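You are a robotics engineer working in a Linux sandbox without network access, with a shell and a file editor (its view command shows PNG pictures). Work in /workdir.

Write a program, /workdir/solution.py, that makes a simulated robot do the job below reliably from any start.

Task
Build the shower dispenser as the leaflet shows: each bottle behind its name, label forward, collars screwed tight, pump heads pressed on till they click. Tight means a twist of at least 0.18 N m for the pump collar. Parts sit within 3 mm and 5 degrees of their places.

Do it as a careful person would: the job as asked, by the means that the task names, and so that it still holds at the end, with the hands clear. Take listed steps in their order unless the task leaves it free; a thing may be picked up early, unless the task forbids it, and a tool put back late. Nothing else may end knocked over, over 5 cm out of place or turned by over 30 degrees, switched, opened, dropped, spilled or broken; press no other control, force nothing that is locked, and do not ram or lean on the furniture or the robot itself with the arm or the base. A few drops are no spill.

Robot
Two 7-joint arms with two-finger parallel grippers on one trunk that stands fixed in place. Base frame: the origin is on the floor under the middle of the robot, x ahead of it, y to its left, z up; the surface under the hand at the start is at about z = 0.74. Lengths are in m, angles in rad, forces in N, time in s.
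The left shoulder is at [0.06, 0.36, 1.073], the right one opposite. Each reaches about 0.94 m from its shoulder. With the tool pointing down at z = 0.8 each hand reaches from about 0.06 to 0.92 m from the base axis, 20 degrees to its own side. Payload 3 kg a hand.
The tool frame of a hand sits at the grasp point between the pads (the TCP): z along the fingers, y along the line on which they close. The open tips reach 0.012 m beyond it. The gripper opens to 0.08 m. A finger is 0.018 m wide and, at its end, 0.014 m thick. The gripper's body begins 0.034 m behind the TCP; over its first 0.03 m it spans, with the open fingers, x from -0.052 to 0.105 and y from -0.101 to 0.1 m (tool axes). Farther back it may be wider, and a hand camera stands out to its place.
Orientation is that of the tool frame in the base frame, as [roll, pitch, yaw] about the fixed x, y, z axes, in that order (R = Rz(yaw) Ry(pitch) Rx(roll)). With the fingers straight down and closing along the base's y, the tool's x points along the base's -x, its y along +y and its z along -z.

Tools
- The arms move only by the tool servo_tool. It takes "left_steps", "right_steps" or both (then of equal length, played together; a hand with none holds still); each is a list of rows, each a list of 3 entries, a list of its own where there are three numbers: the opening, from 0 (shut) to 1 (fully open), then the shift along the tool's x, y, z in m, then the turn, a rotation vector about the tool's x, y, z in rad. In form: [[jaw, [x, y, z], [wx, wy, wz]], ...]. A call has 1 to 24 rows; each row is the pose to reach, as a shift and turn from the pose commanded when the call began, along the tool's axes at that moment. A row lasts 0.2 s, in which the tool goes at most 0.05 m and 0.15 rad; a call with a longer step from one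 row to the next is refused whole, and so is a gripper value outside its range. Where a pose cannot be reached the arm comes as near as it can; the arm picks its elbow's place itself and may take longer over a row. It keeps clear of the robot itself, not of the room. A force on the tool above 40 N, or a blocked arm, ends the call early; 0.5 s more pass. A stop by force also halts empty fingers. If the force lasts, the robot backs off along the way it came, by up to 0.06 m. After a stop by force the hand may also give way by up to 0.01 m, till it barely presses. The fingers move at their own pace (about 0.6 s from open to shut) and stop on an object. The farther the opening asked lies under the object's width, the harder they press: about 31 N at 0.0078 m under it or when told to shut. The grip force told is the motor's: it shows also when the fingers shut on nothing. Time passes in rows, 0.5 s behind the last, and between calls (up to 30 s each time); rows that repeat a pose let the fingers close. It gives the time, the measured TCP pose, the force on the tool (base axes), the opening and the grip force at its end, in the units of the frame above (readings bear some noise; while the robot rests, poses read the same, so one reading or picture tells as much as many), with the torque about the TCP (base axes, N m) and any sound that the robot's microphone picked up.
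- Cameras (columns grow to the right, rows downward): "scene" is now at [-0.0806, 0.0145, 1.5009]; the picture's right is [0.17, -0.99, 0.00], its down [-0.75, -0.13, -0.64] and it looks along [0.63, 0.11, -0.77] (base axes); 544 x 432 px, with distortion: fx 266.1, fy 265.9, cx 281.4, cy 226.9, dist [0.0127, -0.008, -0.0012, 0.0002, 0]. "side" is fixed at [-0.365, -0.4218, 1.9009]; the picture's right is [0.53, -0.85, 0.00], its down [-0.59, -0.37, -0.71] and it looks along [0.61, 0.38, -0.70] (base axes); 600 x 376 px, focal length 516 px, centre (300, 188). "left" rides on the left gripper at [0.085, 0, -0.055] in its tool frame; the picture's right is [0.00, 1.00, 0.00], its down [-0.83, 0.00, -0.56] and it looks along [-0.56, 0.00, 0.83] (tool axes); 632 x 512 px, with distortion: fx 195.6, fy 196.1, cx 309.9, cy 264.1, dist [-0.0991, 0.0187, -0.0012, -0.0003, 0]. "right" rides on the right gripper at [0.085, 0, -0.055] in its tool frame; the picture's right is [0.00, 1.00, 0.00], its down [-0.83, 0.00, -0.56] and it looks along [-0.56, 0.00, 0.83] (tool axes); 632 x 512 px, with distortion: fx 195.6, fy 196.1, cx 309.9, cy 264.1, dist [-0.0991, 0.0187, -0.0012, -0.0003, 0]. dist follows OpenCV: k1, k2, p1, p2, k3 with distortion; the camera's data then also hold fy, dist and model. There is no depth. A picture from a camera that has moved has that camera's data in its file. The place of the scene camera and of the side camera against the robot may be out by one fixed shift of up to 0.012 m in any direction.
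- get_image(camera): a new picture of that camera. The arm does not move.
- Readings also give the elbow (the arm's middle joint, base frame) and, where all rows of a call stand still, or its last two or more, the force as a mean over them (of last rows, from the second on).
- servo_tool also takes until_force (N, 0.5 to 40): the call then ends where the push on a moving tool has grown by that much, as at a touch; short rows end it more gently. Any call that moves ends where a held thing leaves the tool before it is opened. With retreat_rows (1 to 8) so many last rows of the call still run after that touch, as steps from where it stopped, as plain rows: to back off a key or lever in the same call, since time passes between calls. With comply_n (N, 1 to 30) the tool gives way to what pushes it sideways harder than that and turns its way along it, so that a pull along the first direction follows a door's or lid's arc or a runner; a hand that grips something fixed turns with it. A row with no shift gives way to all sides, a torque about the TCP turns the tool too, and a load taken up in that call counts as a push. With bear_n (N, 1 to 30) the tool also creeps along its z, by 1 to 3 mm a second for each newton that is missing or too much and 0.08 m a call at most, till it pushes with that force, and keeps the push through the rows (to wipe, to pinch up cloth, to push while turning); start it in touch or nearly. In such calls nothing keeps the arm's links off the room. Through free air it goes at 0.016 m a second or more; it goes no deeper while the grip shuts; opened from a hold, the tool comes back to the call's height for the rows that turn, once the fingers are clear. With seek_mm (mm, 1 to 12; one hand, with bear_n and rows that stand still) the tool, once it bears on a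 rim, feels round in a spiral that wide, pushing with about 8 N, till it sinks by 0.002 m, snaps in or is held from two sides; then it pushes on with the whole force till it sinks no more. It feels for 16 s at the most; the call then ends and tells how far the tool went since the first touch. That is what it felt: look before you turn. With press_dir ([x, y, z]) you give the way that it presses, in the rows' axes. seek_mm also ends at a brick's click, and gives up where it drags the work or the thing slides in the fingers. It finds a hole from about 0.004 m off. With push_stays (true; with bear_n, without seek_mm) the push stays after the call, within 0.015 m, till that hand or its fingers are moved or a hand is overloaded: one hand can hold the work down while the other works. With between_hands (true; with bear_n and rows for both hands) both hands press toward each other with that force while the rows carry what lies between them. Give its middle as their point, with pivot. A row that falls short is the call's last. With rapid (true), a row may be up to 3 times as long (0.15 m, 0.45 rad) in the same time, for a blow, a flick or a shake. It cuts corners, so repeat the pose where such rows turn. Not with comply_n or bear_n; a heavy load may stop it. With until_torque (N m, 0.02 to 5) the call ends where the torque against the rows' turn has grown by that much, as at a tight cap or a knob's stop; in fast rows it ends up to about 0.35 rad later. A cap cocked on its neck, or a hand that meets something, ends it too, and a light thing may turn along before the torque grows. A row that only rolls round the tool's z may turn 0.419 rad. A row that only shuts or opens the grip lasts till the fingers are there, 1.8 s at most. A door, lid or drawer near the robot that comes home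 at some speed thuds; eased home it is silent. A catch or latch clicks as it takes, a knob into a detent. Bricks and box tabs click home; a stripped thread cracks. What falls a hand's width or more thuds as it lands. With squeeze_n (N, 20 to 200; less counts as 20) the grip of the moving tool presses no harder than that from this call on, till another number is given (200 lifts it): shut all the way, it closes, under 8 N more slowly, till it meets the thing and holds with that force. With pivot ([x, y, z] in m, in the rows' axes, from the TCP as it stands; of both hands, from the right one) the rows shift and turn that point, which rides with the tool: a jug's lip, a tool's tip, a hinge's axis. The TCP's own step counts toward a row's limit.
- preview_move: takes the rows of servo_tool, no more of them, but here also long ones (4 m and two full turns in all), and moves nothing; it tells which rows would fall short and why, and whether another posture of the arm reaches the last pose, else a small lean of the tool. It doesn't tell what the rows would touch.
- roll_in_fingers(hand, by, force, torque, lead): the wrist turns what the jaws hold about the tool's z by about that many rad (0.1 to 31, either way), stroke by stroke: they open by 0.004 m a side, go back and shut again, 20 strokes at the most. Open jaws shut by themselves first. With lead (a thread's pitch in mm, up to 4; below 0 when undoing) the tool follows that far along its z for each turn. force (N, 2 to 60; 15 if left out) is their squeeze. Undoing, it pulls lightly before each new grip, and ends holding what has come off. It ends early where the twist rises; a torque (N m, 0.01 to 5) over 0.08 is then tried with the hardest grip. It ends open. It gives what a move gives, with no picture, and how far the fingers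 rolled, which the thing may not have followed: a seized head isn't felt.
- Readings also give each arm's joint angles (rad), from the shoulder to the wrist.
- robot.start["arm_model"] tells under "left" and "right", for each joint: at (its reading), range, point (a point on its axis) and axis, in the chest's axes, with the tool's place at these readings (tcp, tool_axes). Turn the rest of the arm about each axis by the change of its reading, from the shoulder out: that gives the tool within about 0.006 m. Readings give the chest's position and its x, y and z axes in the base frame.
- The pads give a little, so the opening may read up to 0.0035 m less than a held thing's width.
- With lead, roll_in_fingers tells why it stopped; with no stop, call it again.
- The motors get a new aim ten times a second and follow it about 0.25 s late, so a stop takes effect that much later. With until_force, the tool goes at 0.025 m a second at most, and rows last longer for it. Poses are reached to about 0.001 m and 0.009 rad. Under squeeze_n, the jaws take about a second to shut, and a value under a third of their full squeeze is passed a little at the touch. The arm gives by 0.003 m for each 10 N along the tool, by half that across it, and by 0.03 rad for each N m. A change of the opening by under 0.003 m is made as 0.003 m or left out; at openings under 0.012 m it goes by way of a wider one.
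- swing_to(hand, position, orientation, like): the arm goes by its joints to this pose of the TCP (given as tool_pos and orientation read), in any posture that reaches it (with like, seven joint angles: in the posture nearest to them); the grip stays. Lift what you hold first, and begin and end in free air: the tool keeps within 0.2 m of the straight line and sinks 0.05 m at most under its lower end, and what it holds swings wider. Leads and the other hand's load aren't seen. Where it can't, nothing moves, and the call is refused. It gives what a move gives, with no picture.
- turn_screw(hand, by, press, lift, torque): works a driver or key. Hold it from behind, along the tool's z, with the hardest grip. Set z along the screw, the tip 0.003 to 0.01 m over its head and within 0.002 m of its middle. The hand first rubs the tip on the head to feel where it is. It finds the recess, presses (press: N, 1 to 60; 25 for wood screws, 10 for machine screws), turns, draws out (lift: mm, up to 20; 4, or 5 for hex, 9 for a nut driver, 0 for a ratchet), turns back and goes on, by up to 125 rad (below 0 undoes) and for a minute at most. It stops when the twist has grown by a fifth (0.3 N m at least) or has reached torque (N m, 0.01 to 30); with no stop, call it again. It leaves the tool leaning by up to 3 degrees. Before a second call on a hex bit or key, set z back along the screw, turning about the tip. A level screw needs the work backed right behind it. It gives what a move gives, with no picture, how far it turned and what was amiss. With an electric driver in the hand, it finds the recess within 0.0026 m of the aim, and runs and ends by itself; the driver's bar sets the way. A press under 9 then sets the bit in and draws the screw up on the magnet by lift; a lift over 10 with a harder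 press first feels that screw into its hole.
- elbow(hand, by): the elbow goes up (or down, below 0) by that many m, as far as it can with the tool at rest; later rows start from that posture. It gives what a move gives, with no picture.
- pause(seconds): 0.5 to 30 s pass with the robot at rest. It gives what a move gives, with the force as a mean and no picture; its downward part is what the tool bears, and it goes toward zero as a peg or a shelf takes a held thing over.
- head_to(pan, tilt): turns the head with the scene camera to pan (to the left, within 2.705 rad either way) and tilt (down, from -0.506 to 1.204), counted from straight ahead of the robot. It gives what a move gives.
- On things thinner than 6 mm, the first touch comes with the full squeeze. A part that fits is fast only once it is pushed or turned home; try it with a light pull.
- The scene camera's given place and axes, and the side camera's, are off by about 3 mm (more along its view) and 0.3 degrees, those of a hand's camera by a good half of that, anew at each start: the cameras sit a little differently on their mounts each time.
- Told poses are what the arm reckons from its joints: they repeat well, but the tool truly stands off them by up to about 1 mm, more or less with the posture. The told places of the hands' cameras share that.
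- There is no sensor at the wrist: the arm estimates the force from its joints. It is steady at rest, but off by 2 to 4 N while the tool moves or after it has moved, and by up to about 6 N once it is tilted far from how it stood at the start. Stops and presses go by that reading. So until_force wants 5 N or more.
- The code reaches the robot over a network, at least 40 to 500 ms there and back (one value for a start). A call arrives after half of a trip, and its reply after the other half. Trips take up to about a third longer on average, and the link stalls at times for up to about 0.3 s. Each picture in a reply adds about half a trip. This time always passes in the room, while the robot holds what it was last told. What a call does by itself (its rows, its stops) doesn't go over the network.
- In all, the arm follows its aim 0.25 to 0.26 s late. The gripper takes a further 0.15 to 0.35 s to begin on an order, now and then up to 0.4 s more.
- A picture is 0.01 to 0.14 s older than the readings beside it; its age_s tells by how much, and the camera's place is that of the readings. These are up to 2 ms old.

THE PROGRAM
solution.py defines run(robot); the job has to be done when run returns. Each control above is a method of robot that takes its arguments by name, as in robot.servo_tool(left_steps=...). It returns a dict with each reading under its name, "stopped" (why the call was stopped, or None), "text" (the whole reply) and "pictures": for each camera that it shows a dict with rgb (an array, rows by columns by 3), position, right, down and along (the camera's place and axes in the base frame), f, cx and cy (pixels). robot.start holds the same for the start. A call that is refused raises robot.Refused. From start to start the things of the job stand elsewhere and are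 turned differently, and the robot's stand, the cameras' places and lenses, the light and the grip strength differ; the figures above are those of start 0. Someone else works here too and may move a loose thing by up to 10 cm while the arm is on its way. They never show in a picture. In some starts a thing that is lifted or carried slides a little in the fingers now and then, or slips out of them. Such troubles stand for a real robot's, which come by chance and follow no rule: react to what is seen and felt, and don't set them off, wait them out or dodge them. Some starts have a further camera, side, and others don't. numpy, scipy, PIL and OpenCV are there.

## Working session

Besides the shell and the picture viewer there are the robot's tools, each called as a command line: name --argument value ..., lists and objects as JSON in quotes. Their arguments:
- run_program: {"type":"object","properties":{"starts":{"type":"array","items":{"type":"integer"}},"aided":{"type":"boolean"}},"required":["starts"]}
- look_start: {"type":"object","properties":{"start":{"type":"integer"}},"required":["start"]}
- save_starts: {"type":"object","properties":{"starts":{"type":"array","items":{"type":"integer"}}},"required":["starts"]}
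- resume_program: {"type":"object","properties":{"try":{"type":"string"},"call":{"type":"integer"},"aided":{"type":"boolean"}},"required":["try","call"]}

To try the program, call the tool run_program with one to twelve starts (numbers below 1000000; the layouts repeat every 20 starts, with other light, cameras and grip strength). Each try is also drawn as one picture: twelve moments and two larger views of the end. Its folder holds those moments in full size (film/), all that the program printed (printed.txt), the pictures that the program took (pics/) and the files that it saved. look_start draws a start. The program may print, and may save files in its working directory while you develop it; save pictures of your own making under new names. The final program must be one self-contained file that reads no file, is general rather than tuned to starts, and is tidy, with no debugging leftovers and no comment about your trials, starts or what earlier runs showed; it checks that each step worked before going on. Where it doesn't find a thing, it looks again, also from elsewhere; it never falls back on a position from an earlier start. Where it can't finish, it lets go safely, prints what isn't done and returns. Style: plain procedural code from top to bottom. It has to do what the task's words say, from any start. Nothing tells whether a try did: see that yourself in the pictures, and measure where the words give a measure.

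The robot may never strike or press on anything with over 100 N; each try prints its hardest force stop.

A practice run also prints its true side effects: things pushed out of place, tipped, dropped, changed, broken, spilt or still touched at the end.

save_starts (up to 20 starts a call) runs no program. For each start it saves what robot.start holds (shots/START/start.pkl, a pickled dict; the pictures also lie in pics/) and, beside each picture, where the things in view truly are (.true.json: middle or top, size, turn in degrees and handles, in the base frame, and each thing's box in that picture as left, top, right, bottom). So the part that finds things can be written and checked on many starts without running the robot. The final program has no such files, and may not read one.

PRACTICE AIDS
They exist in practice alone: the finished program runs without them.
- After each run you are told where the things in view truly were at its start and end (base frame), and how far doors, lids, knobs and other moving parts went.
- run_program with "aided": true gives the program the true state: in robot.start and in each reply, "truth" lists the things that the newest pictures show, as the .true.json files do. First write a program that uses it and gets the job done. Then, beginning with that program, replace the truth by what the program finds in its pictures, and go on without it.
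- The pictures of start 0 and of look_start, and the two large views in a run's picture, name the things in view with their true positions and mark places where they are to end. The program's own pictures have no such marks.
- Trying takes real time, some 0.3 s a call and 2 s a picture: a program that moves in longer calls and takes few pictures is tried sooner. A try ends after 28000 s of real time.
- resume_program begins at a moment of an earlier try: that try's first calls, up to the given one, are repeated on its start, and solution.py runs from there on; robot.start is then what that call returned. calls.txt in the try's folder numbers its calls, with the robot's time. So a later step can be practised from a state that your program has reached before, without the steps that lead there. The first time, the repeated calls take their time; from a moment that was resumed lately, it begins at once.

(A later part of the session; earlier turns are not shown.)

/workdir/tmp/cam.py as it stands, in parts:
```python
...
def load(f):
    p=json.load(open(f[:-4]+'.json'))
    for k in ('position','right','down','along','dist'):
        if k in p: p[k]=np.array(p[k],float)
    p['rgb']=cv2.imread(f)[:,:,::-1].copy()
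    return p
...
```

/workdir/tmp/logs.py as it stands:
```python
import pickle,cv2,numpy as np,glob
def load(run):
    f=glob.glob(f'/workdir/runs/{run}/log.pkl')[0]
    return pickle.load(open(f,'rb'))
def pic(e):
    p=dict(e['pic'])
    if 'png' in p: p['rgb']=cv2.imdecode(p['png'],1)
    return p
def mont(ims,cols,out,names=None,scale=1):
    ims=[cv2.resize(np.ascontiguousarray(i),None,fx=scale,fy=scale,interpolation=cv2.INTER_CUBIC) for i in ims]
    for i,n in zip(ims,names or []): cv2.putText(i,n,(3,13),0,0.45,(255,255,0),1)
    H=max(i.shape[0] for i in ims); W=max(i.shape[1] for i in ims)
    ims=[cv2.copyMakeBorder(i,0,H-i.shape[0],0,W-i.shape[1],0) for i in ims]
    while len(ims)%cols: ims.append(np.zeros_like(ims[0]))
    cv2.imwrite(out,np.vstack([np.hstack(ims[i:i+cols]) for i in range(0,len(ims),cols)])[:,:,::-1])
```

run_program --starts '[320,321,323,324,325,326]' --aided true

```text
start 320: the program ran to its end; ended at 389 s after 218 calls; force stops 0; side effects: none; picture: runs/038_start320/film.png
truly, at the start (base frame, m): locking bar middle [0.42, 0.1, 0.764], turned -90.0 degrees; square shampoo bottle middle [0.534, 0.339, 0.81], turned -100.0 degrees; dispenser pump middle [0.62, -0.08, 0.808], turned -90.0 degrees; square conditioner bottle middle [0.62, 0.28, 0.81], turned -90.0 degrees; dispenser pump middle [0.62, -0.14, 0.808], turned -90.0 degrees; square shower gel bottle middle [0.602, 0.388, 0.81], turned 88.0 degrees; dispenser pump middle [0.62, -0.2, 0.808], turned -90.0 degrees; pump collar middle [0.53, -0.075, 0.759], turned -90.0 degrees; pump head middle [0.436, -0.075, 0.761], turned -90.0 degrees; pump collar middle [0.53, -0.141, 0.759], turned -90.0 degrees; pump head middle [0.436, -0.141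, 0.761], turned -90.0 degrees; pump collar middle [0.53, -0.207, 0.759], turned -90.0 degrees; pump head middle [0.467, -0.184, 0.761], turned 123.0 degrees; letter flap of flat 7 middle [0.662, -0.496, 1.04], turned to -0.0 degrees (shut 0.0, open 80.0); letter box door of flat 7 middle [0.662, -0.496, 1.007], turned to 0.0 degrees (shut 0.0, open 88.0); letter box lock of flat 7 middle [0.562, -0.51, 0.99], turned to 0.0 degrees (shut 0.0, open 90.0)
truly, at the end (base frame, m): locking bar middle [0.559, 0.1, 0.858], turned -90.0 degrees; square shampoo bottle middle [0.559, 0.168, 0.817], turned -90.0 degrees; dispenser pump middle [0.62, -0.08, 0.808], turned -90.0 degrees; square conditioner bottle middle [0.56, 0.101, 0.817], turned -90.0 degrees; dispenser pump middle [0.62, -0.14, 0.808], turned -90.0 degrees; square shower gel bottle middle [0.56, 0.032, 0.817], turned -89.0 degrees; dispenser pump middle [0.62, -0.2, 0.808], turned -90.0 degrees; pump collar middle [0.53, -0.075, 0.759], turned -90.0 degrees; pump head middle [0.436, -0.075, 0.761], turned -90.0 degrees; pump collar middle [0.53, -0.141, 0.759], turned -90.0 degrees; pump head middle [0.436, -0.141, 0.761], turned -90.0 degrees; pump collar middle [0.53, -0.207, 0.759], turned -90.0 degrees; pump head middle [0.467, -0.184, 0.761], turned 123.0 degrees; letter flap of flat 8 middle [0.392, -0.496, 1.04], turned to -0.0 degrees (shut 0.0, open 80.0); letter box door of flat 8 middle [0.392, -0.496, 1.007], turned to 0.0 degrees (shut 0.0, open 88.0); letter box door of flat 6 middle [0.392, -0.496, 1.132], turned to 0.0 degrees (shut 0.0, open 88.0)
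truly, parts that move: letter flap of flat 7 turns from 0 (shut) to 80 (open) degrees: -0 at the start, -0 to -0 on the way, -0 at the end; letter box door of flat 7 turns from 0 (shut) to 88 (open) degrees: 0 at the start, 0 to 0 on the way, 0 at the end; letter box lock of flat 7 turns from 0 (shut) to 90 (open) degrees: 0 at the start, 0 to 0 on the way, 0 at the end; letter flap of flat 8 turns from 0 (shut) to 80 (open) degrees: -0 at the start, -0 to -0 on the way, -0 at the end; letter box door of flat 8 turns from 0 (shut) to 88 (open) degrees: 0 at the start, 0 to 0 on the way, 0 at the end; letter box door of flat 6 turns from 0 (shut) to 88 (open) degrees: 0 at the start, 0 to 0 on the way, 0 at the end
The dispenser is built.

start 321: the program ran to its end; ended at 400 s after 242 calls; force stops 0; side effects: none; picture: runs/038_start321/film.png
truly, at the start (base frame, m): locking bar middle [0.47, 0.15, 0.764], turned -90.0 degrees; square shampoo bottle middle [0.57, 0.4, 0.81], turned -90.0 degrees; dispenser pump middle [0.67, -0.03, 0.808], turned -90.0 degrees; square conditioner bottle middle [0.67, 0.33, 0.81], turned -90.0 degrees; dispenser pump middle [0.67, -0.09, 0.808], turned -90.0 degrees; square shower gel bottle middle [0.67, 0.44, 0.81], turned -90.0 degrees; dispenser pump middle [0.67, -0.15, 0.808], turned -90.0 degrees; pump collar middle [0.58, -0.025, 0.759], turned -90.0 degrees; pump head middle [0.486, -0.025, 0.761], turned -90.0 degrees; pump collar middle [0.58, -0.091, 0.759], turned -90.0 degrees; pump head middle [0.486, -0.091, 0.761], turned -90.0 degrees; pump collar middle [0.58, -0.157, 0.759], turned -90.0 degrees; pump head middle [0.48, -0.169, 0.761], turned -95.0 degrees; letter box lock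 of flat 5 middle [0.612, -0.46, 1.115], turned to 0.0 degrees (shut 0.0, open 90.0); letter box lock of flat 7 middle [0.612, -0.46, 0.99], turned to 0.0 degrees (shut 0.0, open 90.0); letter flap of flat 7 middle [0.712, -0.446, 1.04], turned to -0.0 degrees (shut 0.0, open 80.0)
truly, at the end (base frame, m): locking bar middle [0.61, 0.15, 0.858], turned -90.0 degrees; square shampoo bottle middle [0.61, 0.218, 0.817], turned -90.0 degrees; dispenser pump middle [0.67, -0.03, 0.808], turned -90.0 degrees; square conditioner bottle middle [0.61, 0.15, 0.817], turned -90.0 degrees; dispenser pump middle [0.67, -0.09, 0.808], turned -90.0 degrees; square shower gel bottle middle [0.61, 0.082, 0.817], turned -90.0 degrees; dispenser pump middle [0.67, -0.15, 0.808], turned -90.0 degrees; pump collar middle [0.58, -0.025, 0.759], turned -90.0 degrees; pump head middle [0.486, -0.025, 0.761], turned -90.0 degrees; pump collar middle [0.58, -0.091, 0.759], turned -90.0 degrees; pump head middle [0.486, -0.091, 0.761], turned -90.0 degrees; pump collar middle [0.58, -0.157, 0.759], turned -90.0 degrees; pump head middle [0.48, -0.169, 0.761], turned -95.0 degrees; letter flap of flat 8 middle [0.442, -0.446, 1.04], turned to -0.0 degrees (shut 0.0, open 80.0); letter box door of flat 8 middle [0.442, -0.446, 1.007], turned to 0.0 degrees (shut 0.0, open 88.0); letter box door of flat 6 middle [0.442, -0.446, 1.132], turned to 0.0 degrees (shut 0.0, open 88.0)
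truly, parts that move: letter box lock of flat 5 turns from 0 (shut) to 90 (open) degrees: 0 at the start, 0 to 0 on the way, 0 at the end; letter box lock of flat 7 turns from 0 (shut) to 90 (open) degrees: 0 at the start, 0 to 0 on the way, 0 at the end; letter flap of flat 7 turns from 0 (shut) to 80 (open) degrees: -0 at the start, -0 to -0 on the way, -0 at the end; letter flap of flat 8 turns from 0 (shut) to 80 (open) degrees: -0 at the start, -0 to -0 on the way, -0 at the end; letter box door of flat 8 turns from 0 (shut) to 88 (open) degrees: 0 at the start, 0 to 0 on the way, 0 at the end; letter box door of flat 6 turns from 0 (shut) to 88 (open) degrees: 0 at the start, 0 to 0 on the way, 0 at the end
The dispenser is built.

start 323: the program ran to its end; ended at 397 s after 237 calls; force stops 0; side effects: none; picture: runs/038_start323/film.png
truly, at the start (base frame, m): locking bar middle [0.57, 0.0, 0.764], turned -90.0 degrees; square shampoo bottle middle [0.665, 0.237, 0.81], turned -69.0 degrees; dispenser pump middle [0.77, -0.18, 0.808], turned -90.0 degrees; square conditioner bottle middle [0.77, 0.18, 0.81], turned -90.0 degrees; dispenser pump middle [0.77, -0.24, 0.808], turned -90.0 degrees; square shower gel bottle middle [0.77, 0.29, 0.81], turned -90.0 degrees; dispenser pump middle [0.77, -0.3, 0.808], turned -90.0 degrees; pump collar middle [0.68, -0.175, 0.759], turned -90.0 degrees; pump head middle [0.586, -0.175, 0.761], turned -90.0 degrees; pump collar middle [0.68, -0.241, 0.759], turned -90.0 degrees; pump head middle [0.586, -0.241, 0.761], turned -90.0 degrees; pump collar middle [0.68, -0.307, 0.759], turned -90.0 degrees; pump head middle [0.586, -0.307, 0.761], turned -90.0 degrees; letter box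 door of flat 6 middle [0.542, -0.596, 1.132], turned to 0.0 degrees (shut 0.0, open 88.0); letter flap of flat 8 middle [0.542, -0.596, 1.04], turned to -0.0 degrees (shut 0.0, open 80.0); letter flap of flat 6 middle [0.542, -0.596, 1.165], turned to -0.0 degrees (shut 0.0, open 80.0)
truly, at the end (base frame, m): locking bar middle [0.71, -0.001, 0.858], turned -90.0 degrees; square shampoo bottle middle [0.71, 0.067, 0.817], turned -90.0 degrees; dispenser pump middle [0.77, -0.18, 0.808], turned -90.0 degrees; square conditioner bottle middle [0.71, 0.0, 0.817], turned -90.0 degrees; dispenser pump middle [0.77, -0.24, 0.808], turned -90.0 degrees; square shower gel bottle middle [0.71, -0.068, 0.817], turned -90.0 degrees; dispenser pump middle [0.77, -0.3, 0.808], turned -90.0 degrees; pump collar middle [0.68, -0.175, 0.759], turned -90.0 degrees; pump head middle [0.586, -0.175, 0.761], turned -90.0 degrees; pump collar middle [0.68, -0.241, 0.759], turned -90.0 degrees; pump head middle [0.586, -0.241, 0.761], turned -90.0 degrees; pump collar middle [0.68, -0.307, 0.759], turned -90.0 degrees; pump head middle [0.586, -0.307, 0.761], turned -90.0 degrees; letter flap of flat 8 middle [0.542, -0.596, 1.04], turned to -0.0 degrees (shut 0.0, open 80.0); letter box door of flat 8 middle [0.542, -0.596, 1.007], turned to 0.0 degrees (shut 0.0, open 88.0); letter box door of flat 6 middle [0.542, -0.596, 1.132], turned to 0.0 degrees (shut 0.0, open 88.0)
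truly, parts that move: letter box door of flat 6 turns from 0 (shut) to 88 (open) degrees: 0 at the start, 0 to 0 on the way, 0 at the end; letter flap of flat 8 turns from 0 (shut) to 80 (open) degrees: -0 at the start, -0 to -0 on the way, -0 at the end; letter flap of flat 6 turns from 0 (shut) to 80 (open) degrees: -0 at the start, -0 to -0 on the way, -0 at the end; letter box door of flat 7 turns from 0 (shut) to 88 (open) degrees: 0 at the start, 0 to 0 on the way, 0 at the end; letter flap of flat 7 turns from 0 (shut) to 80 (open) degrees: -0 at the start, -0 to -0 on the way, -0 at the end; letter box door of flat 8 turns from 0 (shut) to 88 (open) degrees: 0 at the start, 0 to 0 on the way, 0 at the end
The dispenser is built.

start 324: the program ran to its end; ended at 338 s after 191 calls; force stops 0; side effects: none; picture: runs/038_start324/film.png
truly, at the start (base frame, m): locking bar middle [0.62, 0.0, 0.764], turned -90.0 degrees; square shampoo bottle middle [0.706, 0.239, 0.81], turned 178.0 degrees; dispenser pump middle [0.82, -0.18, 0.808], turned -90.0 degrees; square conditioner bottle middle [0.82, 0.18, 0.81], turned -90.0 degrees; dispenser pump middle [0.82, -0.24, 0.808], turned -90.0 degrees; square shower gel bottle middle [0.82, 0.29, 0.81], turned -90.0 degrees; dispenser pump middle [0.82, -0.3, 0.808], turned -90.0 degrees; pump collar middle [0.73, -0.175, 0.759], turned -90.0 degrees; pump head middle [0.641, -0.155, 0.761], turned -90.0 degrees; pump collar middle [0.73, -0.241, 0.759], turned -90.0 degrees; pump head middle [0.636, -0.241, 0.761], turned -90.0 degrees; pump collar middle [0.73, -0.307, 0.759], turned -90.0 degrees; pump head middle [0.636, -0.307, 0.761], turned -90.0 degrees; letter flap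 of flat 8 middle [0.592, -0.596, 1.04], turned to -0.0 degrees (shut 0.0, open 80.0); letter box door of flat 8 middle [0.592, -0.596, 1.007], turned to 0.0 degrees (shut 0.0, open 88.0); letter box door of flat 6 middle [0.592, -0.596, 1.132], turned to 0.0 degrees (shut 0.0, open 88.0)
truly, at the end (base frame, m): locking bar middle [0.622, 0.001, 0.764], turned -82.0 degrees; square shampoo bottle middle [0.666, 0.153, 0.775], turned 165.0 degrees; dispenser pump middle [0.82, -0.18, 0.808], turned -90.0 degrees; square conditioner bottle middle [0.817, 0.077, 0.775], turned 95.0 degrees; dispenser pump middle [0.82, -0.24, 0.808], turned -90.0 degrees; square shower gel bottle middle [0.76, -0.068, 0.817], turned -89.0 degrees; dispenser pump middle [0.82, -0.3, 0.808], turned -90.0 degrees; pump collar middle [0.73, -0.175, 0.759], turned -90.0 degrees; pump head middle [0.641, -0.155, 0.761], turned -90.0 degrees; pump collar middle [0.73, -0.241, 0.759], turned -90.0 degrees; pump head middle [0.636, -0.241, 0.761], turned -90.0 degrees; pump collar middle [0.73, -0.307, 0.759], turned -90.0 degrees; pump head middle [0.636, -0.307, 0.761], turned -90.0 degrees; letter flap of flat 8 middle [0.592, -0.596, 1.04], turned to -0.0 degrees (shut 0.0, open 80.0); letter box door of flat 8 middle [0.592, -0.596, 1.007], turned to 0.0 degrees (shut 0.0, open 88.0); letter box door of flat 6 middle [0.592, -0.596, 1.132], turned to 0.0 degrees (shut 0.0, open 88.0)
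truly, parts that move: letter flap of flat 8 turns from 0 (shut) to 80 (open) degrees: -0 at the start, -0 to -0 on the way, -0 at the end; letter box door of flat 8 turns from 0 (shut) to 88 (open) degrees: 0 at the start, 0 to 0 on the way, 0 at the end; letter box door of flat 6 turns from 0 (shut) to 88 (open) degrees: 0 at the start, 0 to 0 on the way, 0 at the end; letter flap of flat 7 turns from 0 (shut) to 80 (open) degrees: -0 at the start, -0 to -0 on the way, -0 at the end
Stopped: there is no room to take the bottle. Not done: bottles, locking bar, pumps, collars, pump heads.

start 325: the program ran to its end; ended at 856 s after 457 calls; force stops 15, the hardest at 64 N; side effects: none; picture: runs/038_start325/film.png
truly, at the start (base frame, m): locking bar middle [0.47, 0.05, 0.764], turned -90.0 degrees; square shampoo bottle middle [0.57, 0.3, 0.81], turned -90.0 degrees; dispenser pump middle [0.67, -0.13, 0.808], turned -90.0 degrees; square conditioner bottle middle [0.658, 0.238, 0.81], turned 87.0 degrees; dispenser pump middle [0.67, -0.19, 0.808], turned -90.0 degrees; square shower gel bottle middle [0.665, 0.316, 0.81], turned 37.0 degrees; dispenser pump middle [0.67, -0.25, 0.808], turned -90.0 degrees; pump collar middle [0.581, -0.107, 0.759], turned -55.0 degrees; pump head middle [0.486, -0.125, 0.761], turned -90.0 degrees; pump collar middle [0.58, -0.191, 0.759], turned -90.0 degrees; pump head middle [0.486, -0.191, 0.761], turned -90.0 degrees; pump collar middle [0.595, -0.246, 0.759], turned -169.0 degrees; pump head middle [0.486, -0.257, 0.761], turned -90.0 degrees; letter box lock of flat 7 middle [0.612, -0.56, 0.99], turned to 0.0 degrees (shut 0.0, open 90.0); letter flap of flat 7 middle [0.712,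 -0.546, 1.04], turned to -0.0 degrees (shut 0.0, open 80.0); letter box door of flat 7 middle [0.712, -0.546, 1.007], turned to 0.0 degrees (shut 0.0, open 88.0)
truly, at the end (base frame, m): locking bar middle [0.471, 0.05, 0.764], turned -86.0 degrees; square shampoo bottle middle [0.568, 0.232, 0.81], turned -90.0 degrees; dispenser pump middle [0.67, -0.13, 0.808], turned -90.0 degrees; square conditioner bottle middle [0.52, 0.123, 0.791], turned 180.0 degrees; dispenser pump middle [0.67, -0.19, 0.808], turned -90.0 degrees; square shower gel bottle middle [0.678, 0.126, 0.775], turned 92.0 degrees; dispenser pump middle [0.67, -0.25, 0.808], turned -90.0 degrees; pump collar middle [0.581, -0.107, 0.759], turned -55.0 degrees; pump head middle [0.486, -0.125, 0.761], turned -90.0 degrees; pump collar middle [0.58, -0.191, 0.759], turned -90.0 degrees; pump head middle [0.486, -0.191, 0.761], turned -90.0 degrees; pump collar middle [0.595, -0.246, 0.759], turned -169.0 degrees; pump head middle [0.486, -0.257, 0.761], turned -90.0 degrees; letter flap of flat 8 middle [0.442, -0.546, 1.04], turned to -0.0 degrees (shut 0.0, open 80.0); letter box door of flat 8 middle [0.442, -0.546, 1.007], turned to 0.0 degrees (shut 0.0, open 88.0); letter box door of flat 6 middle [0.442, -0.546, 1.132], turned to 0.0 degrees (shut 0.0, open 88.0)
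truly, parts that move: letter box lock of flat 7 turns from 0 (shut) to 90 (open) degrees: 0 at the start, 0 to 0 on the way, 0 at the end; letter flap of flat 7 turns from 0 (shut) to 80 (open) degrees: -0 at the start, -0 to -0 on the way, -0 at the end; letter box door of flat 7 turns from 0 (shut) to 88 (open) degrees: 0 at the start, 0 to 0 on the way, 0 at the end; letter flap of flat 8 turns from 0 (shut) to 80 (open) degrees: -0 at the start, -0 to -0 on the way, -0 at the end; letter box door of flat 8 turns from 0 (shut) to 88 (open) degrees: 0 at the start, 0 to 0 on the way, 0 at the end; letter box door of flat 6 turns from 0 (shut) to 88 (open) degrees: 0 at the start, 0 to 0 on the way, 0 at the end
Stopped: stopped in row 6 (left hand): the force on the tool passed its limit at 61 N (the readings are from after the stop); the commanded pose is now the measured one. Not done: bottles, locking bar, pumps, collars, pump heads.

start 326: the program ran to its end; ended at 674 s after 259 calls; force stops 0; side effects: none; picture: runs/038_start326/film.png
truly, at the start (base frame, m): locking bar middle [0.47, 0.05, 0.764], turned -90.0 degrees; square shampoo bottle middle [0.57, 0.281, 0.81], turned 150.0 degrees; dispenser pump middle [0.67, -0.13, 0.808], turned -90.0 degrees; square conditioner bottle middle [0.67, 0.23, 0.81], turned -90.0 degrees; dispenser pump middle [0.67, -0.19, 0.808], turned -90.0 degrees; square shower gel bottle middle [0.675, 0.333, 0.81], turned 125.0 degrees; dispenser pump middle [0.67, -0.25, 0.808], turned -90.0 degrees; pump collar middle [0.58, -0.125, 0.759], turned -90.0 degrees; pump head middle [0.486, -0.125, 0.761], turned -90.0 degrees; pump collar middle [0.58, -0.191, 0.759], turned -90.0 degrees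; pump head middle [0.486, -0.191, 0.761], turned -90.0 degrees; pump collar middle [0.594, -0.259, 0.759], turned 91.0 degrees; pump head middle [0.479, -0.262, 0.761], turned -155.0 degrees; letter box lock of flat 5 middle [0.612, -0.56, 1.115], turned to 0.0 degrees (shut 0.0, open 90.0); letter box lock of flat 7 middle [0.612, -0.56, 0.99], turned to 0.0 degrees (shut 0.0, open 90.0); letter flap of flat 7 middle [0.712, -0.546, 1.04], turned to -0.0 degrees (shut 0.0, open 80.0)
truly, at the end (base frame, m): locking bar middle [0.47, 0.05, 0.764], turned -90.0 degrees; square shampoo bottle middle [0.61, 0.118, 0.817], turned -90.0 degrees; dispenser pump middle [0.67, -0.13, 0.808], turned -90.0 degrees; square conditioner bottle middle [0.609, 0.05, 0.817], turned -90.0 degrees; dispenser pump middle [0.67, -0.19, 0.808], turned -90.0 degrees; square shower gel bottle middle [0.519, -0.024, 0.775], turned -83.0 degrees; dispenser pump middle [0.67, -0.25, 0.808], turned -90.0 degrees; pump collar middle [0.58, -0.125, 0.759], turned -90.0 degrees; pump head middle [0.486, -0.125, 0.761], turned -90.0 degrees; pump collar middle [0.58, -0.191, 0.759], turned -90.0 degrees; pump head middle [0.486, -0.191, 0.761], turned -90.0 degrees; pump collar middle [0.594, -0.259, 0.759], turned 91.0 degrees; pump head middle [0.479, -0.262, 0.761], turned -155.0 degrees; letter flap of flat 8 middle [0.442, -0.546, 1.04], turned to -0.0 degrees (shut 0.0, open 80.0); letter box door of flat 8 middle [0.442, -0.546, 1.007], turned to 0.0 degrees (shut 0.0, open 88.0); letter box door of flat 6 middle [0.442, -0.546, 1.132], turned to 0.0 degrees (shut 0.0, open 88.0)
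truly, parts that move: letter box lock of flat 5 turns from 0 (shut) to 90 (open) degrees: 0 at the start, 0 to 0 on the way, 0 at the end; letter box lock of flat 7 turns from 0 (shut) to 90 (open) degrees: 0 at the start, 0 to 0 on the way, 0 at the end; letter flap of flat 7 turns from 0 (shut) to 80 (open) degrees: -0 at the start, -0 to -0 on the way, -0 at the end; letter flap of flat 8 turns from 0 (shut) to 80 (open) degrees: -0 at the start, -0 to -0 on the way, -0 at the end; letter box door of flat 8 turns from 0 (shut) to 88 (open) degrees: 0 at the start, 0 to 0 on the way, 0 at the end; letter box door of flat 6 turns from 0 (shut) to 88 (open) degrees: 0 at the start, 0 to 0 on the way, 0 at the end
Stopped: the arm does not reach. Not done: bottles, locking bar, pumps, collars, pump heads.
```

```bash
cd /workdir; python3 tmp/sum.py '038_*' | grep -v "LOSE\|INJECTED\|locate" | cut -c1-130
```

```text
===== 038_start320 389 #218  END cpu 49
  [bottle 1] 126 #58  NOTE DROP bottle at 0.81
  [bottle 1] 126 #59  HEARD thud
  [bottle 1] 142 #68  NOTE round bottle (15.8 45.3 29.8 y2 l0.3) cpu 2 [('shampoo bottle', array([-26., 239.,  58.]), -100.0, 0), 
  [bottle 2] 198 #103  NOTE DROP bottle at 0.70
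  [bottle 2] 198 #104  HEARD thud
  [bottle 2] 214 #113  NOTE round bottle (-19.5 193.6 -0.0 y171 l0.2) cpu 1 [('shampoo bottle', array([-19., 193.,  58.]), -98.0, 
  [bar 1] 278 #151  NOTE DROP bar at 0.26
  [bar 1] 296 #163  NOTE round bar (-73.8 -3.2 0.3 y3 l0.5) cpu 3 [('locking bar', array([-75.,  -3.,   4.]), -87.0, 180)]
  [bar 1] 305 #166  RELAY (-140.0 -0.0 8.0 y-0 l0.0)
  [bar 1] 344 #190  NOT YET bar (-140.3 -0.8 7.8 y-0 l0.1) err [ 0.2  0.2 -0.4] y-0 true tilt 180 cpu 48
  [bar 1] 382 #215  INSTALLED bar (-0.5 0.2 101.9 y-0 l0.3) err [ 1.   0.4 -0.2] y0 true tilt 180 cpu 49
    clicks 0
===== 038_start321 400 #242  END cpu 78
  [bottle 1] 107 #54  NOTE DROP bottle at 0.55
  [bottle 1] 107 #55  HEARD thud
  [bottle 1] 120 #64  NOTE round bottle (44.2 89.0 17.0 y26 l88.7) cpu 7 [('shampoo bottle', array([-41., 250.,  58.]), -90.0, 0),
  [bottle 1] 160 #88  RELAY (-70.0 250.1 18.7 y-111 l90.0)
  [bottle 1] 205 #111  NOT YET bottle (-70.5 250.9 20.1 y-178 l90.7) err [-56.4  -0.1  20.5] y-178 true tilt 90 cpu 62
  [bottle 1] 205 #111  RELAY (-15.0 250.0 0.0 y-80 l0.0)
  [bottle 1] 250 #139  NOT YET bottle (-14.2 249.8 0.1 y-79 l0.6) err [ 1.9 -1.2  0.5] y-0 true tilt 0 cpu 71
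  [bar 1] 304 #176  NOTE DROP bar at 0.89
  [bar 1] 319 #187  NOTE round bar (-82.4 -1.9 -0.2 y-0 l0.9) cpu 3 [('locking bar', array([-84.,  -2.,   4.]), -90.0, 180)]
  [bar 1] 327 #190  RELAY (-140.0 0.0 8.0 y-0 l0.0)
  [bar 1] 361 #214  NOT YET bar (-140.3 -0.5 7.7 y0 l0.1) err [0.5 0.5 0.1] y0 true tilt 180 cpu 77
  [bar 1] 394 #239  INSTALLED bar (0.2 0.2 102.3 y0 l1.0) err [1.  0.1 0.7] y-0 true tilt 180 cpu 78
    clicks 0
===== 038_start323 396 #237  END cpu 73
  [bottle 0] 78 #34  TROUBLE stopped in row 5 (left hand): the held thing left the tool; the commanded pose is now the measured on
  [bottle 0] 90 #43  NOTE round bottle (59.2 289.9 -0.1 y0 l0.1) cpu 1 [('shampoo bottle', array([-45., 238.,  58.]), -69.0, 0), (
  [bottle 1] 143 #78  NOTE DROP bottle at 0.99
  [bottle 1] 143 #79  HEARD thud
  [bottle 1] 157 #88  NOTE round bottle (-0.1 -0.5 6.9 y1 l0.1) cpu 1 [('shampoo bottle', array([-45., 238.,  58.]), -69.0, 0), ('
  [bottle 2] 176 #99  NOTE DROP bottle at 0.46
  [bottle 2] 176 #100  HEARD thud
  [bottle 2] 189 #109  NOTE round bottle (-30.0 175.7 -0.0 y13 l0.1) cpu 1 [('shampoo bottle', array([-30., 177.,  58.]), -77.0, 0
  [bottle 2] 211 #123  TROUBLE stopped in row 8 (left hand): the held thing left the tool; the commanded pose is now the measured 
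  [bottle 2] 222 #131  NOTE round bottle (-48.8 170.8 16.7 y70 l89.3) cpu 5 [('shampoo bottle', array([-106.,  163.,   19.]), -80.
  [bottle 2] 232 #134  RELAY (-159.5 145.8 18.7 y-147 l90.0)
  [bottle 2] 277 #157  NOT YET bottle (-159.7 145.7 17.9 y-114 l89.2) err [ -9.4 -58.4  17.6] y-14 true tilt 90 cpu 62
  [bottle 2] 277 #157  RELAY (-150.0 200.0 0.0 y-40 l0.0)
  [bottle 2] 322 #185  NOT YET bottle (-149.4 201.1 0.1 y-39 l0.0) err [ 1.  -1.  -0.1] y1 true tilt 0 cpu 70
    clicks 0
===== 038_start324 338 #191  END cpu 88
  [bottle 0] 79 #34  HEARD thud
  [bottle 0] 80 #34  TROUBLE stopped in row 4 (left hand): the held thing left the tool; the commanded pose is now the measured on
  [bottle 0] 91 #42  NOTE round bottle (49.0 232.8 0.0 y2 l0.2) cpu 1 [('shampoo bottle', array([-54., 239.,  59.]), 178.0, 0), ('
  [bottle 1] 144 #77  NOTE DROP bottle at 0.24
  [bottle 1] 144 #78  HEARD thud
  [bottle 1] 157 #87  NOTE round bottle (61.0 134.4 22.0 y-3 l89.5) cpu 7 [('shampoo bottle', array([-54., 239.,  59.]), 178.0, 0)
  [bottle 2] 184 #98  NOTE DROP bottle at 0.78
  [bottle 2] 199 #108  NOTE round bottle (-35.9 154.7 22.1 y-88 l89.4) cpu 5 [('shampoo bottle', array([-94., 153.,  24.]), 165.0,
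  [bottle 1] 270 #132  TROUBLE there is no room to take the bottle
  [bottle 1] 274 #136  TROUBLE there is no room to take the bottle
  [bottle 1] 278 #140  TROUBLE there is no room to take the bottle
  [bottle 1] 283 #144  TROUBLE there is no room to take the bottle
  [bottle 1] 287 #148  TROUBLE there is no room to take the bottle
  [bottle 1] 292 #152  TROUBLE there is no room to take the bottle
  [bottle 1] 296 #156  TROUBLE there is no room to take the bottle
  [bottle 1] 301 #160  TROUBLE there is no room to take the bottle
  [bottle 1] 305 #164  TROUBLE there is no room to take the bottle
  [bottle 1] 310 #168  TROUBLE there is no room to take the bottle
  [bottle 1] 314 #172  TROUBLE there is no room to take the bottle
  [bottle 1] 318 #176  TROUBLE there is no room to take the bottle
  [bottle 1] 323 #180  TROUBLE there is no room to take the bottle
  [bottle 1] 327 #184  TROUBLE there is no room to take the bottle
  [bottle 1] 332 #188  TROUBLE there is no room to take the bottle
    clicks 0
===== 038_start325 856 #457  END cpu 74
  [bottle 0] 96 #36  NOTE DROP bottle at 0.41
  [bottle 0] 113 #46  NOTE round bottle (31.6 140.6 51.0 y-80 l92.6) cpu 10 [('shampoo bottle', array([-41., 250.,  58.]), -90.0, 
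  [bottle 1] 144 #57  NOTE DROP bottle at 0.66
  [bottle 1] 165 #67  NOTE round bottle (-1.3 -68.1 33.3 y-80 l90.9) cpu 10 [('shampoo bottle', array([-41., 250.,  58.]), -90.0, 
  [bottle 2] 197 #78  NOTE DROP bottle at 0.51
  [bottle 2] 197 #79  HEARD thud
  [bottle 2] 213 #88  NOTE round bottle (-20.2 168.4 -0.0 y-0 l0.1) cpu 1 [('shampoo bottle', array([-21., 168.,  58.]), -90.0, 0)
  [bottle 2] 249 #107  TROUBLE stopped in row 6 (left hand): the force on the tool passed its limit at 51 N (the readings are from
  [bottle 2] 290 #131  TROUBLE stopped in row 6 (left hand): the force on the tool passed its limit at 54 N (the readings are from
  [bottle 2] 332 #155  TROUBLE stopped in row 6 (left hand): the force on the tool passed its limit at 40 N (the readings are from
  [bottle 2] 372 #179  TROUBLE stopped in row 6 (left hand): the force on the tool passed its limit at 40 N (the readings are from
  [bottle 2] 415 #203  TROUBLE stopped in row 6 (left hand): the force on the tool passed its limit at 57 N (the readings are from
  [bottle 2] 454 #226  held change [-1.3 -1.1 -0.5] [-1.   0.2  0.4] err [ 1.  -0.4  0.5] y-0 true tilt 1
  [bottle 2] 457 #227  TROUBLE stopped in row 6 (left hand): the force on the tool passed its limit at 50 N (the readings are from
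  [bottle 2] 498 #251  TROUBLE stopped in row 6 (left hand): the force on the tool passed its limit at 44 N (the readings are from
  [bottle 2] 541 #275  TROUBLE stopped in row 6 (left hand): the force on the tool passed its limit at 53 N (the readings are from
  [bottle 2] 582 #299  TROUBLE stopped in row 6 (left hand): the force on the tool passed its limit at 47 N (the readings are from
  [bottle 2] 623 #322  held change [-1.3 -1.  -0.4] [-0.5  0.6 -0.3] err [ 0.2 -0.5  1. ] y-0 true tilt 1
  [bottle 2] 626 #323  TROUBLE stopped in row 6 (left hand): the force on the tool passed its limit at 48 N (the readings are from
  [bottle 2] 668 #347  TROUBLE stopped in row 6 (left hand): the force on the tool passed its limit at 51 N (the readings are from
  [bottle 2] 709 #371  TROUBLE stopped in row 6 (left hand): the force on the tool passed its limit at 48 N (the readings are from
  [bottle 2] 750 #395  TROUBLE stopped in row 6 (left hand): the force on the tool passed its limit at 61 N (the readings are from
  [bottle 2] 790 #419  TROUBLE stopped in row 6 (left hand): the force on the tool passed its limit at 64 N (the readings are from
  [bottle 2] 831 #443  TROUBLE stopped in row 6 (left hand): the force on the tool passed its limit at 61 N (the readings are from
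  [bottle 2] 849 #454  TROUBLE stopped in row 6 (left hand): the force on the tool passed its limit at 61 N (the readings are from
    clicks 0
===== 038_start326 674 #259  END cpu 269
  [bottle 0] 78 #33  NOTE DROP bottle at 0.95
  [bottle 0] 78 #34  HEARD thud
  [bottle 0] 96 #43  NOTE round bottle (-91.8 -15.7 22.5 y-180 l89.4) cpu 7 [('shampoo bottle', array([-39., 231.,  58.]), 150.0, 
  [bottle 1] 120 #54  TROUBLE stopped in row 6 (left hand): the held thing left the tool; the commanded pose is now the measured o
  [bottle 1] 132 #63  NOTE round bottle (59.7 178.6 -0.1 y-7 l0.1) cpu 1 [('shampoo bottle', array([-39., 231.,  58.]), 150.0, 0),
  [bottle 2] 183 #98  NOTE DROP bottle at 0.23
  [bottle 2] 183 #99  HEARD thud
  [bottle 2] 199 #108  NOTE round bottle (-32.4 193.5 0.0 y88 l0.2) cpu 1 [('shampoo bottle', array([-32., 194.,  58.]), 178.0, 0)
  [bottle 0] 238 #135  RELAY (30.0 200.0 0.0 y160 l0.0)
  [bottle 0] 255 #138  NOTE left hand out of reach, approached as far as the arm can row 4 (row 4: the arm would meet the other ar
  [bottle 0] 258 #138  TROUBLE the arm does not reach
  [bottle 0] 268 #145  RELAY (30.0 200.0 0.0 y160 l0.0)
  [bottle 0] 288 #148  NOTE left hand out of reach, approached as far as the arm can row 5 (row 5: the arm would meet the other ar
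  [bottle 0] 292 #148  TROUBLE the arm does not reach
  [bottle 0] 302 #155  RELAY (30.0 200.0 0.0 y160 l0.0)
  [bottle 0] 322 #157  NOTE left hand out of reach, approached as far as the arm can row 5 (row 5: the arm would meet the other ar
  [bottle 0] 325 #157  TROUBLE the arm does not reach
  [bottle 0] 335 #164  RELAY (30.0 200.0 0.0 y160 l0.0)
  [bottle 0] 355 #166  NOTE left hand out of reach, approached as far as the arm can row 5 (row 5: the arm would meet the other ar
  [bottle 0] 358 #166  TROUBLE the arm does not reach
  [bottle 0] 368 #173  RELAY (30.0 200.0 0.0 y160 l0.0)
  [bottle 0] 389 #176  NOTE left hand out of reach, approached as far as the arm can row 6 (row 6: the arm would meet the other ar
  [bottle 0] 392 #176  TROUBLE the arm does not reach
  [bottle 0] 402 #183  RELAY (30.0 200.0 0.0 y160 l0.0)
  [bottle 0] 422 #185  NOTE left hand out of reach, approached as far as the arm can row 5 (row 5: the arm would meet the other ar
  [bottle 0] 425 #185  TROUBLE the arm does not reach
  [bottle 0] 436 #192  RELAY (30.0 200.0 0.0 y160 l0.0)
  [bottle 0] 455 #194  NOTE left hand out of reach, approached as far as the arm can row 6 (row 6: the arm would meet the other ar
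  [bottle 0] 459 #194  TROUBLE the arm does not reach
  [bottle 0] 469 #201  RELAY (30.0 200.0 0.0 y160 l0.0)
  [bottle 0] 489 #203  NOTE left hand out of reach, approached as far as the arm can row 6 (row 6: the arm would meet the other ar
  [bottle 0] 492 #203  TROUBLE the arm does not reach
  [bottle 0] 502 #210  RELAY (30.0 200.0 0.0 y160 l0.0)
  [bottle 0] 523 #213  NOTE left hand out of reach, approached as far as the arm can row 5 (row 5: the arm would meet the other ar
  [bottle 0] 526 #213  TROUBLE the arm does not reach
  [bottle 0] 536 #220  RELAY (30.0 200.0 0.0 y160 l0.0)
  [bottle 0] 555 #222  NOTE left hand out of reach, approached as far as the arm can row 5 (row 5: the arm would meet the other ar
  [bottle 0] 558 #222  TROUBLE the arm does not reach
  [bottle 0] 569 #229  RELAY (30.0 200.0 0.0 y160 l0.0)
  [bottle 0] 589 #231  NOTE left hand out of reach, approached as far as the arm can row 5 (row 5: the arm would meet the other ar
  [bottle 0] 592 #231  TROUBLE the arm does not reach
  [bottle 0] 602 #238  RELAY (30.0 200.0 0.0 y160 l0.0)
  [bottle 0] 622 #240  NOTE left hand out of reach, approached as far as the arm can row 6 (row 6: the arm would meet the other ar
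  [bottle 0] 626 #240  TROUBLE the arm does not reach
  [bottle 0] 636 #247  RELAY (30.0 200.0 0.0 y160 l0.0)
  [bottle 0] 656 #249  NOTE left hand out of reach, approached as far as the arm can row 6 (row 6: the arm would meet the other ar
  [bottle 0] 659 #249  TROUBLE the arm does not reach
  [bottle 0] 669 #256  TROUBLE the arm does not reach
    clicks 0
```

```bash
cd /workdir/tmp && sed -n '/== install bottle 0/,/#131/p' ../runs/038_start325/log.txt | cut -c1-230 | head -60; python3 - <<'E'
from h import *
ims=[];names=[]
for run,ns in (('038_start324',(84,87,108)),('038_start325',(46,64,67,88,106,130)),('038_start326',(40,43,145))):
    L=load(run); P=[e for e in L if 'pic' in e]
    for n in ns:
        e=min(P,key=lambda e:abs(e['n']-n)); ims.append(pic(e)['rgb'][:400][::-1,::-1]); names.append(run[-3:]+' %d'%e['n'])
mont(ims,3,'m.png',names,0.7)
E
```

```text
  47 #25  == install bottle 0 (55.0 266.3 0.1 y127 l0.1)
  81 #28  pick left cost 1.0 tilt 0 yaw -135 open 50 (-0.0 -68.0 7.0 y-0 l0.0)
  85 #31  hover (55.3 266.0 0.0 y127 l0.2) err [ 1.1 -0.1 -0.1] y-0 true tilt 0
  93 #35  picked open 25.0 38.0
  96 #36  NOTE DROP bottle at 0.41
 100 #38  TROUBLE INJECTED drop
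 102 #39  LOSE bottle
 113 #46  locate bottle ['(31.6 140.6 51.0 y-80 l92.6)']
 113 #46  NOTE round bottle (31.6 140.6 51.0 y-80 l92.6) cpu 10 [('shampoo bottle', array([-41., 250.,  58.]), -90.0, 0), ('itioner bottle', array([ 47., 188.,  58.]), 87.0, 0), ('wer gel bottle', array([25., 84., 49.]), -6.0, 90)
 129 #49  caddy (0.0 0.0 -0.0 y0 l0.0) 0.02 0.69 0.91 
 129 #49  == install bottle 1 (48.2 188.3 0.1 y177 l0.2)
 129 #49  pick left cost 1.5 tilt 0 yaw 180 open 50 (0.0 0.0 7.0 y0 l0.0)
 133 #52  hover (48.3 188.2 0.1 y178 l0.2) err [ 1.   0.1 -0. ] y1 true tilt 0
 141 #56  picked open 26.0 37.7
 144 #57  NOTE DROP bottle at 0.66
 150 #59  TROUBLE INJECTED drop
 152 #60  LOSE bottle
 165 #67  locate bottle ['(-1.3 -68.1 33.3 y-80 l90.9)']
 165 #67  NOTE round bottle (-1.3 -68.1 33.3 y-80 l90.9) cpu 10 [('shampoo bottle', array([-41., 250.,  58.]), -90.0, 0), ('itioner bottle', array([-91.,  72.,  39.]), -180.0, 104), ('wer gel bottle', array([25., 84., 49.]), -6.0,
 181 #70  caddy (0.0 -0.0 -0.0 y0 l0.0) 0.10 0.61 0.71 
 181 #70  == install bottle 2 (-40.0 250.3 0.2 y-0 l0.1)
 181 #70  pick left cost 0.1 tilt 0 yaw -45 open 50 (-0.1 68.0 7.0 y0 l0.0)
 186 #73  hover (-40.1 250.1 0.2 y-0 l0.1) err [ 0.6 -0.1  0. ] y-0 true tilt 0
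 194 #77  picked open 25.0 37.6
 197 #78  NOTE DROP bottle at 0.51
 197 #79  HEARD thud
 201 #80  TROUBLE INJECTED drop
 203 #81  LOSE bottle
 213 #88  locate bottle ['(-20.2 168.4 -0.0 y-0 l0.1)']
 213 #88  NOTE round bottle (-20.2 168.4 -0.0 y-0 l0.1) cpu 1 [('shampoo bottle', array([-21., 168.,  58.]), -90.0, 0), ('itioner bottle', array([-91.,  72.,  39.]), -180.0, 104), ('wer gel bottle', array([25., 84., 49.]), -6.0, 9
 220 #91  caddy (0.0 0.0 -0.0 y0 l0.0) 0.08 0.60 0.71 
 220 #91  == install bottle 2 (-20.2 168.4 -0.0 y-0 l0.1)
 225 #94  pick left cost 0.0 tilt 0 yaw -45 open 50 (-0.1 68.0 7.0 y0 l0.0)
 230 #97  hover (-20.1 168.0 -0.0 y-0 l0.1) err [ 0.6 -0.1 -0.1] y-0 true tilt 0
 238 #101  picked open 25.0 37.5
 246 #106  caddy (-0.1 0.1 -0.0 y0 l0.0) 0.13 0.62 0.69 
 246 #106  held change [-0.1 -0.1  0.2] [-0.1 -0.1 -0.9] err [ 0.7 -0.6 -0.1] y-1 true tilt 0
 246 #107  STOP stopped in row 6 (left hand): the force on the tool passed its limit at 51 N (the readings are from after the stop); the commanded pose is now the measured one
 249 #107  TROUBLE stopped in row 6 (left hand): the force on the tool passed its limit at 51 N (the readings are from after the stop); the commanded pose is now the measured one
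 267 #118  caddy (-0.1 0.0 -0.0 y0 l0.0) 0.14 0.66 0.71 
 267 #118  == install bottle 2 (-19.9 167.5 -1.1 y0 l0.4)
 267 #118  pick left cost 0.1 tilt 0 yaw -45 open 50 (-0.3 68.0 7.0 y0 l0.0)
 271 #121  hover (-20.6 167.9 -1.1 y0 l0.0) err [ 1.1 -0.3 -1.2] y-1 true tilt 0
 280 #125  picked open 25.0 37.7
 287 #130  caddy (-0.2 -0.0 -0.0 y0 l0.0) 0.20 0.60 0.69 
 287 #130  held change [-0.4 -0.5  0.2] [-0.2  0.2 -0.8] err [ 0.6 -0.7 -0.3] y-0 true tilt 0
 287 #131  STOP stopped in row 6 (left hand): the force on the tool passed its limit at 54 N (the readings are from after the stop); the commanded pose is now the measured one
```

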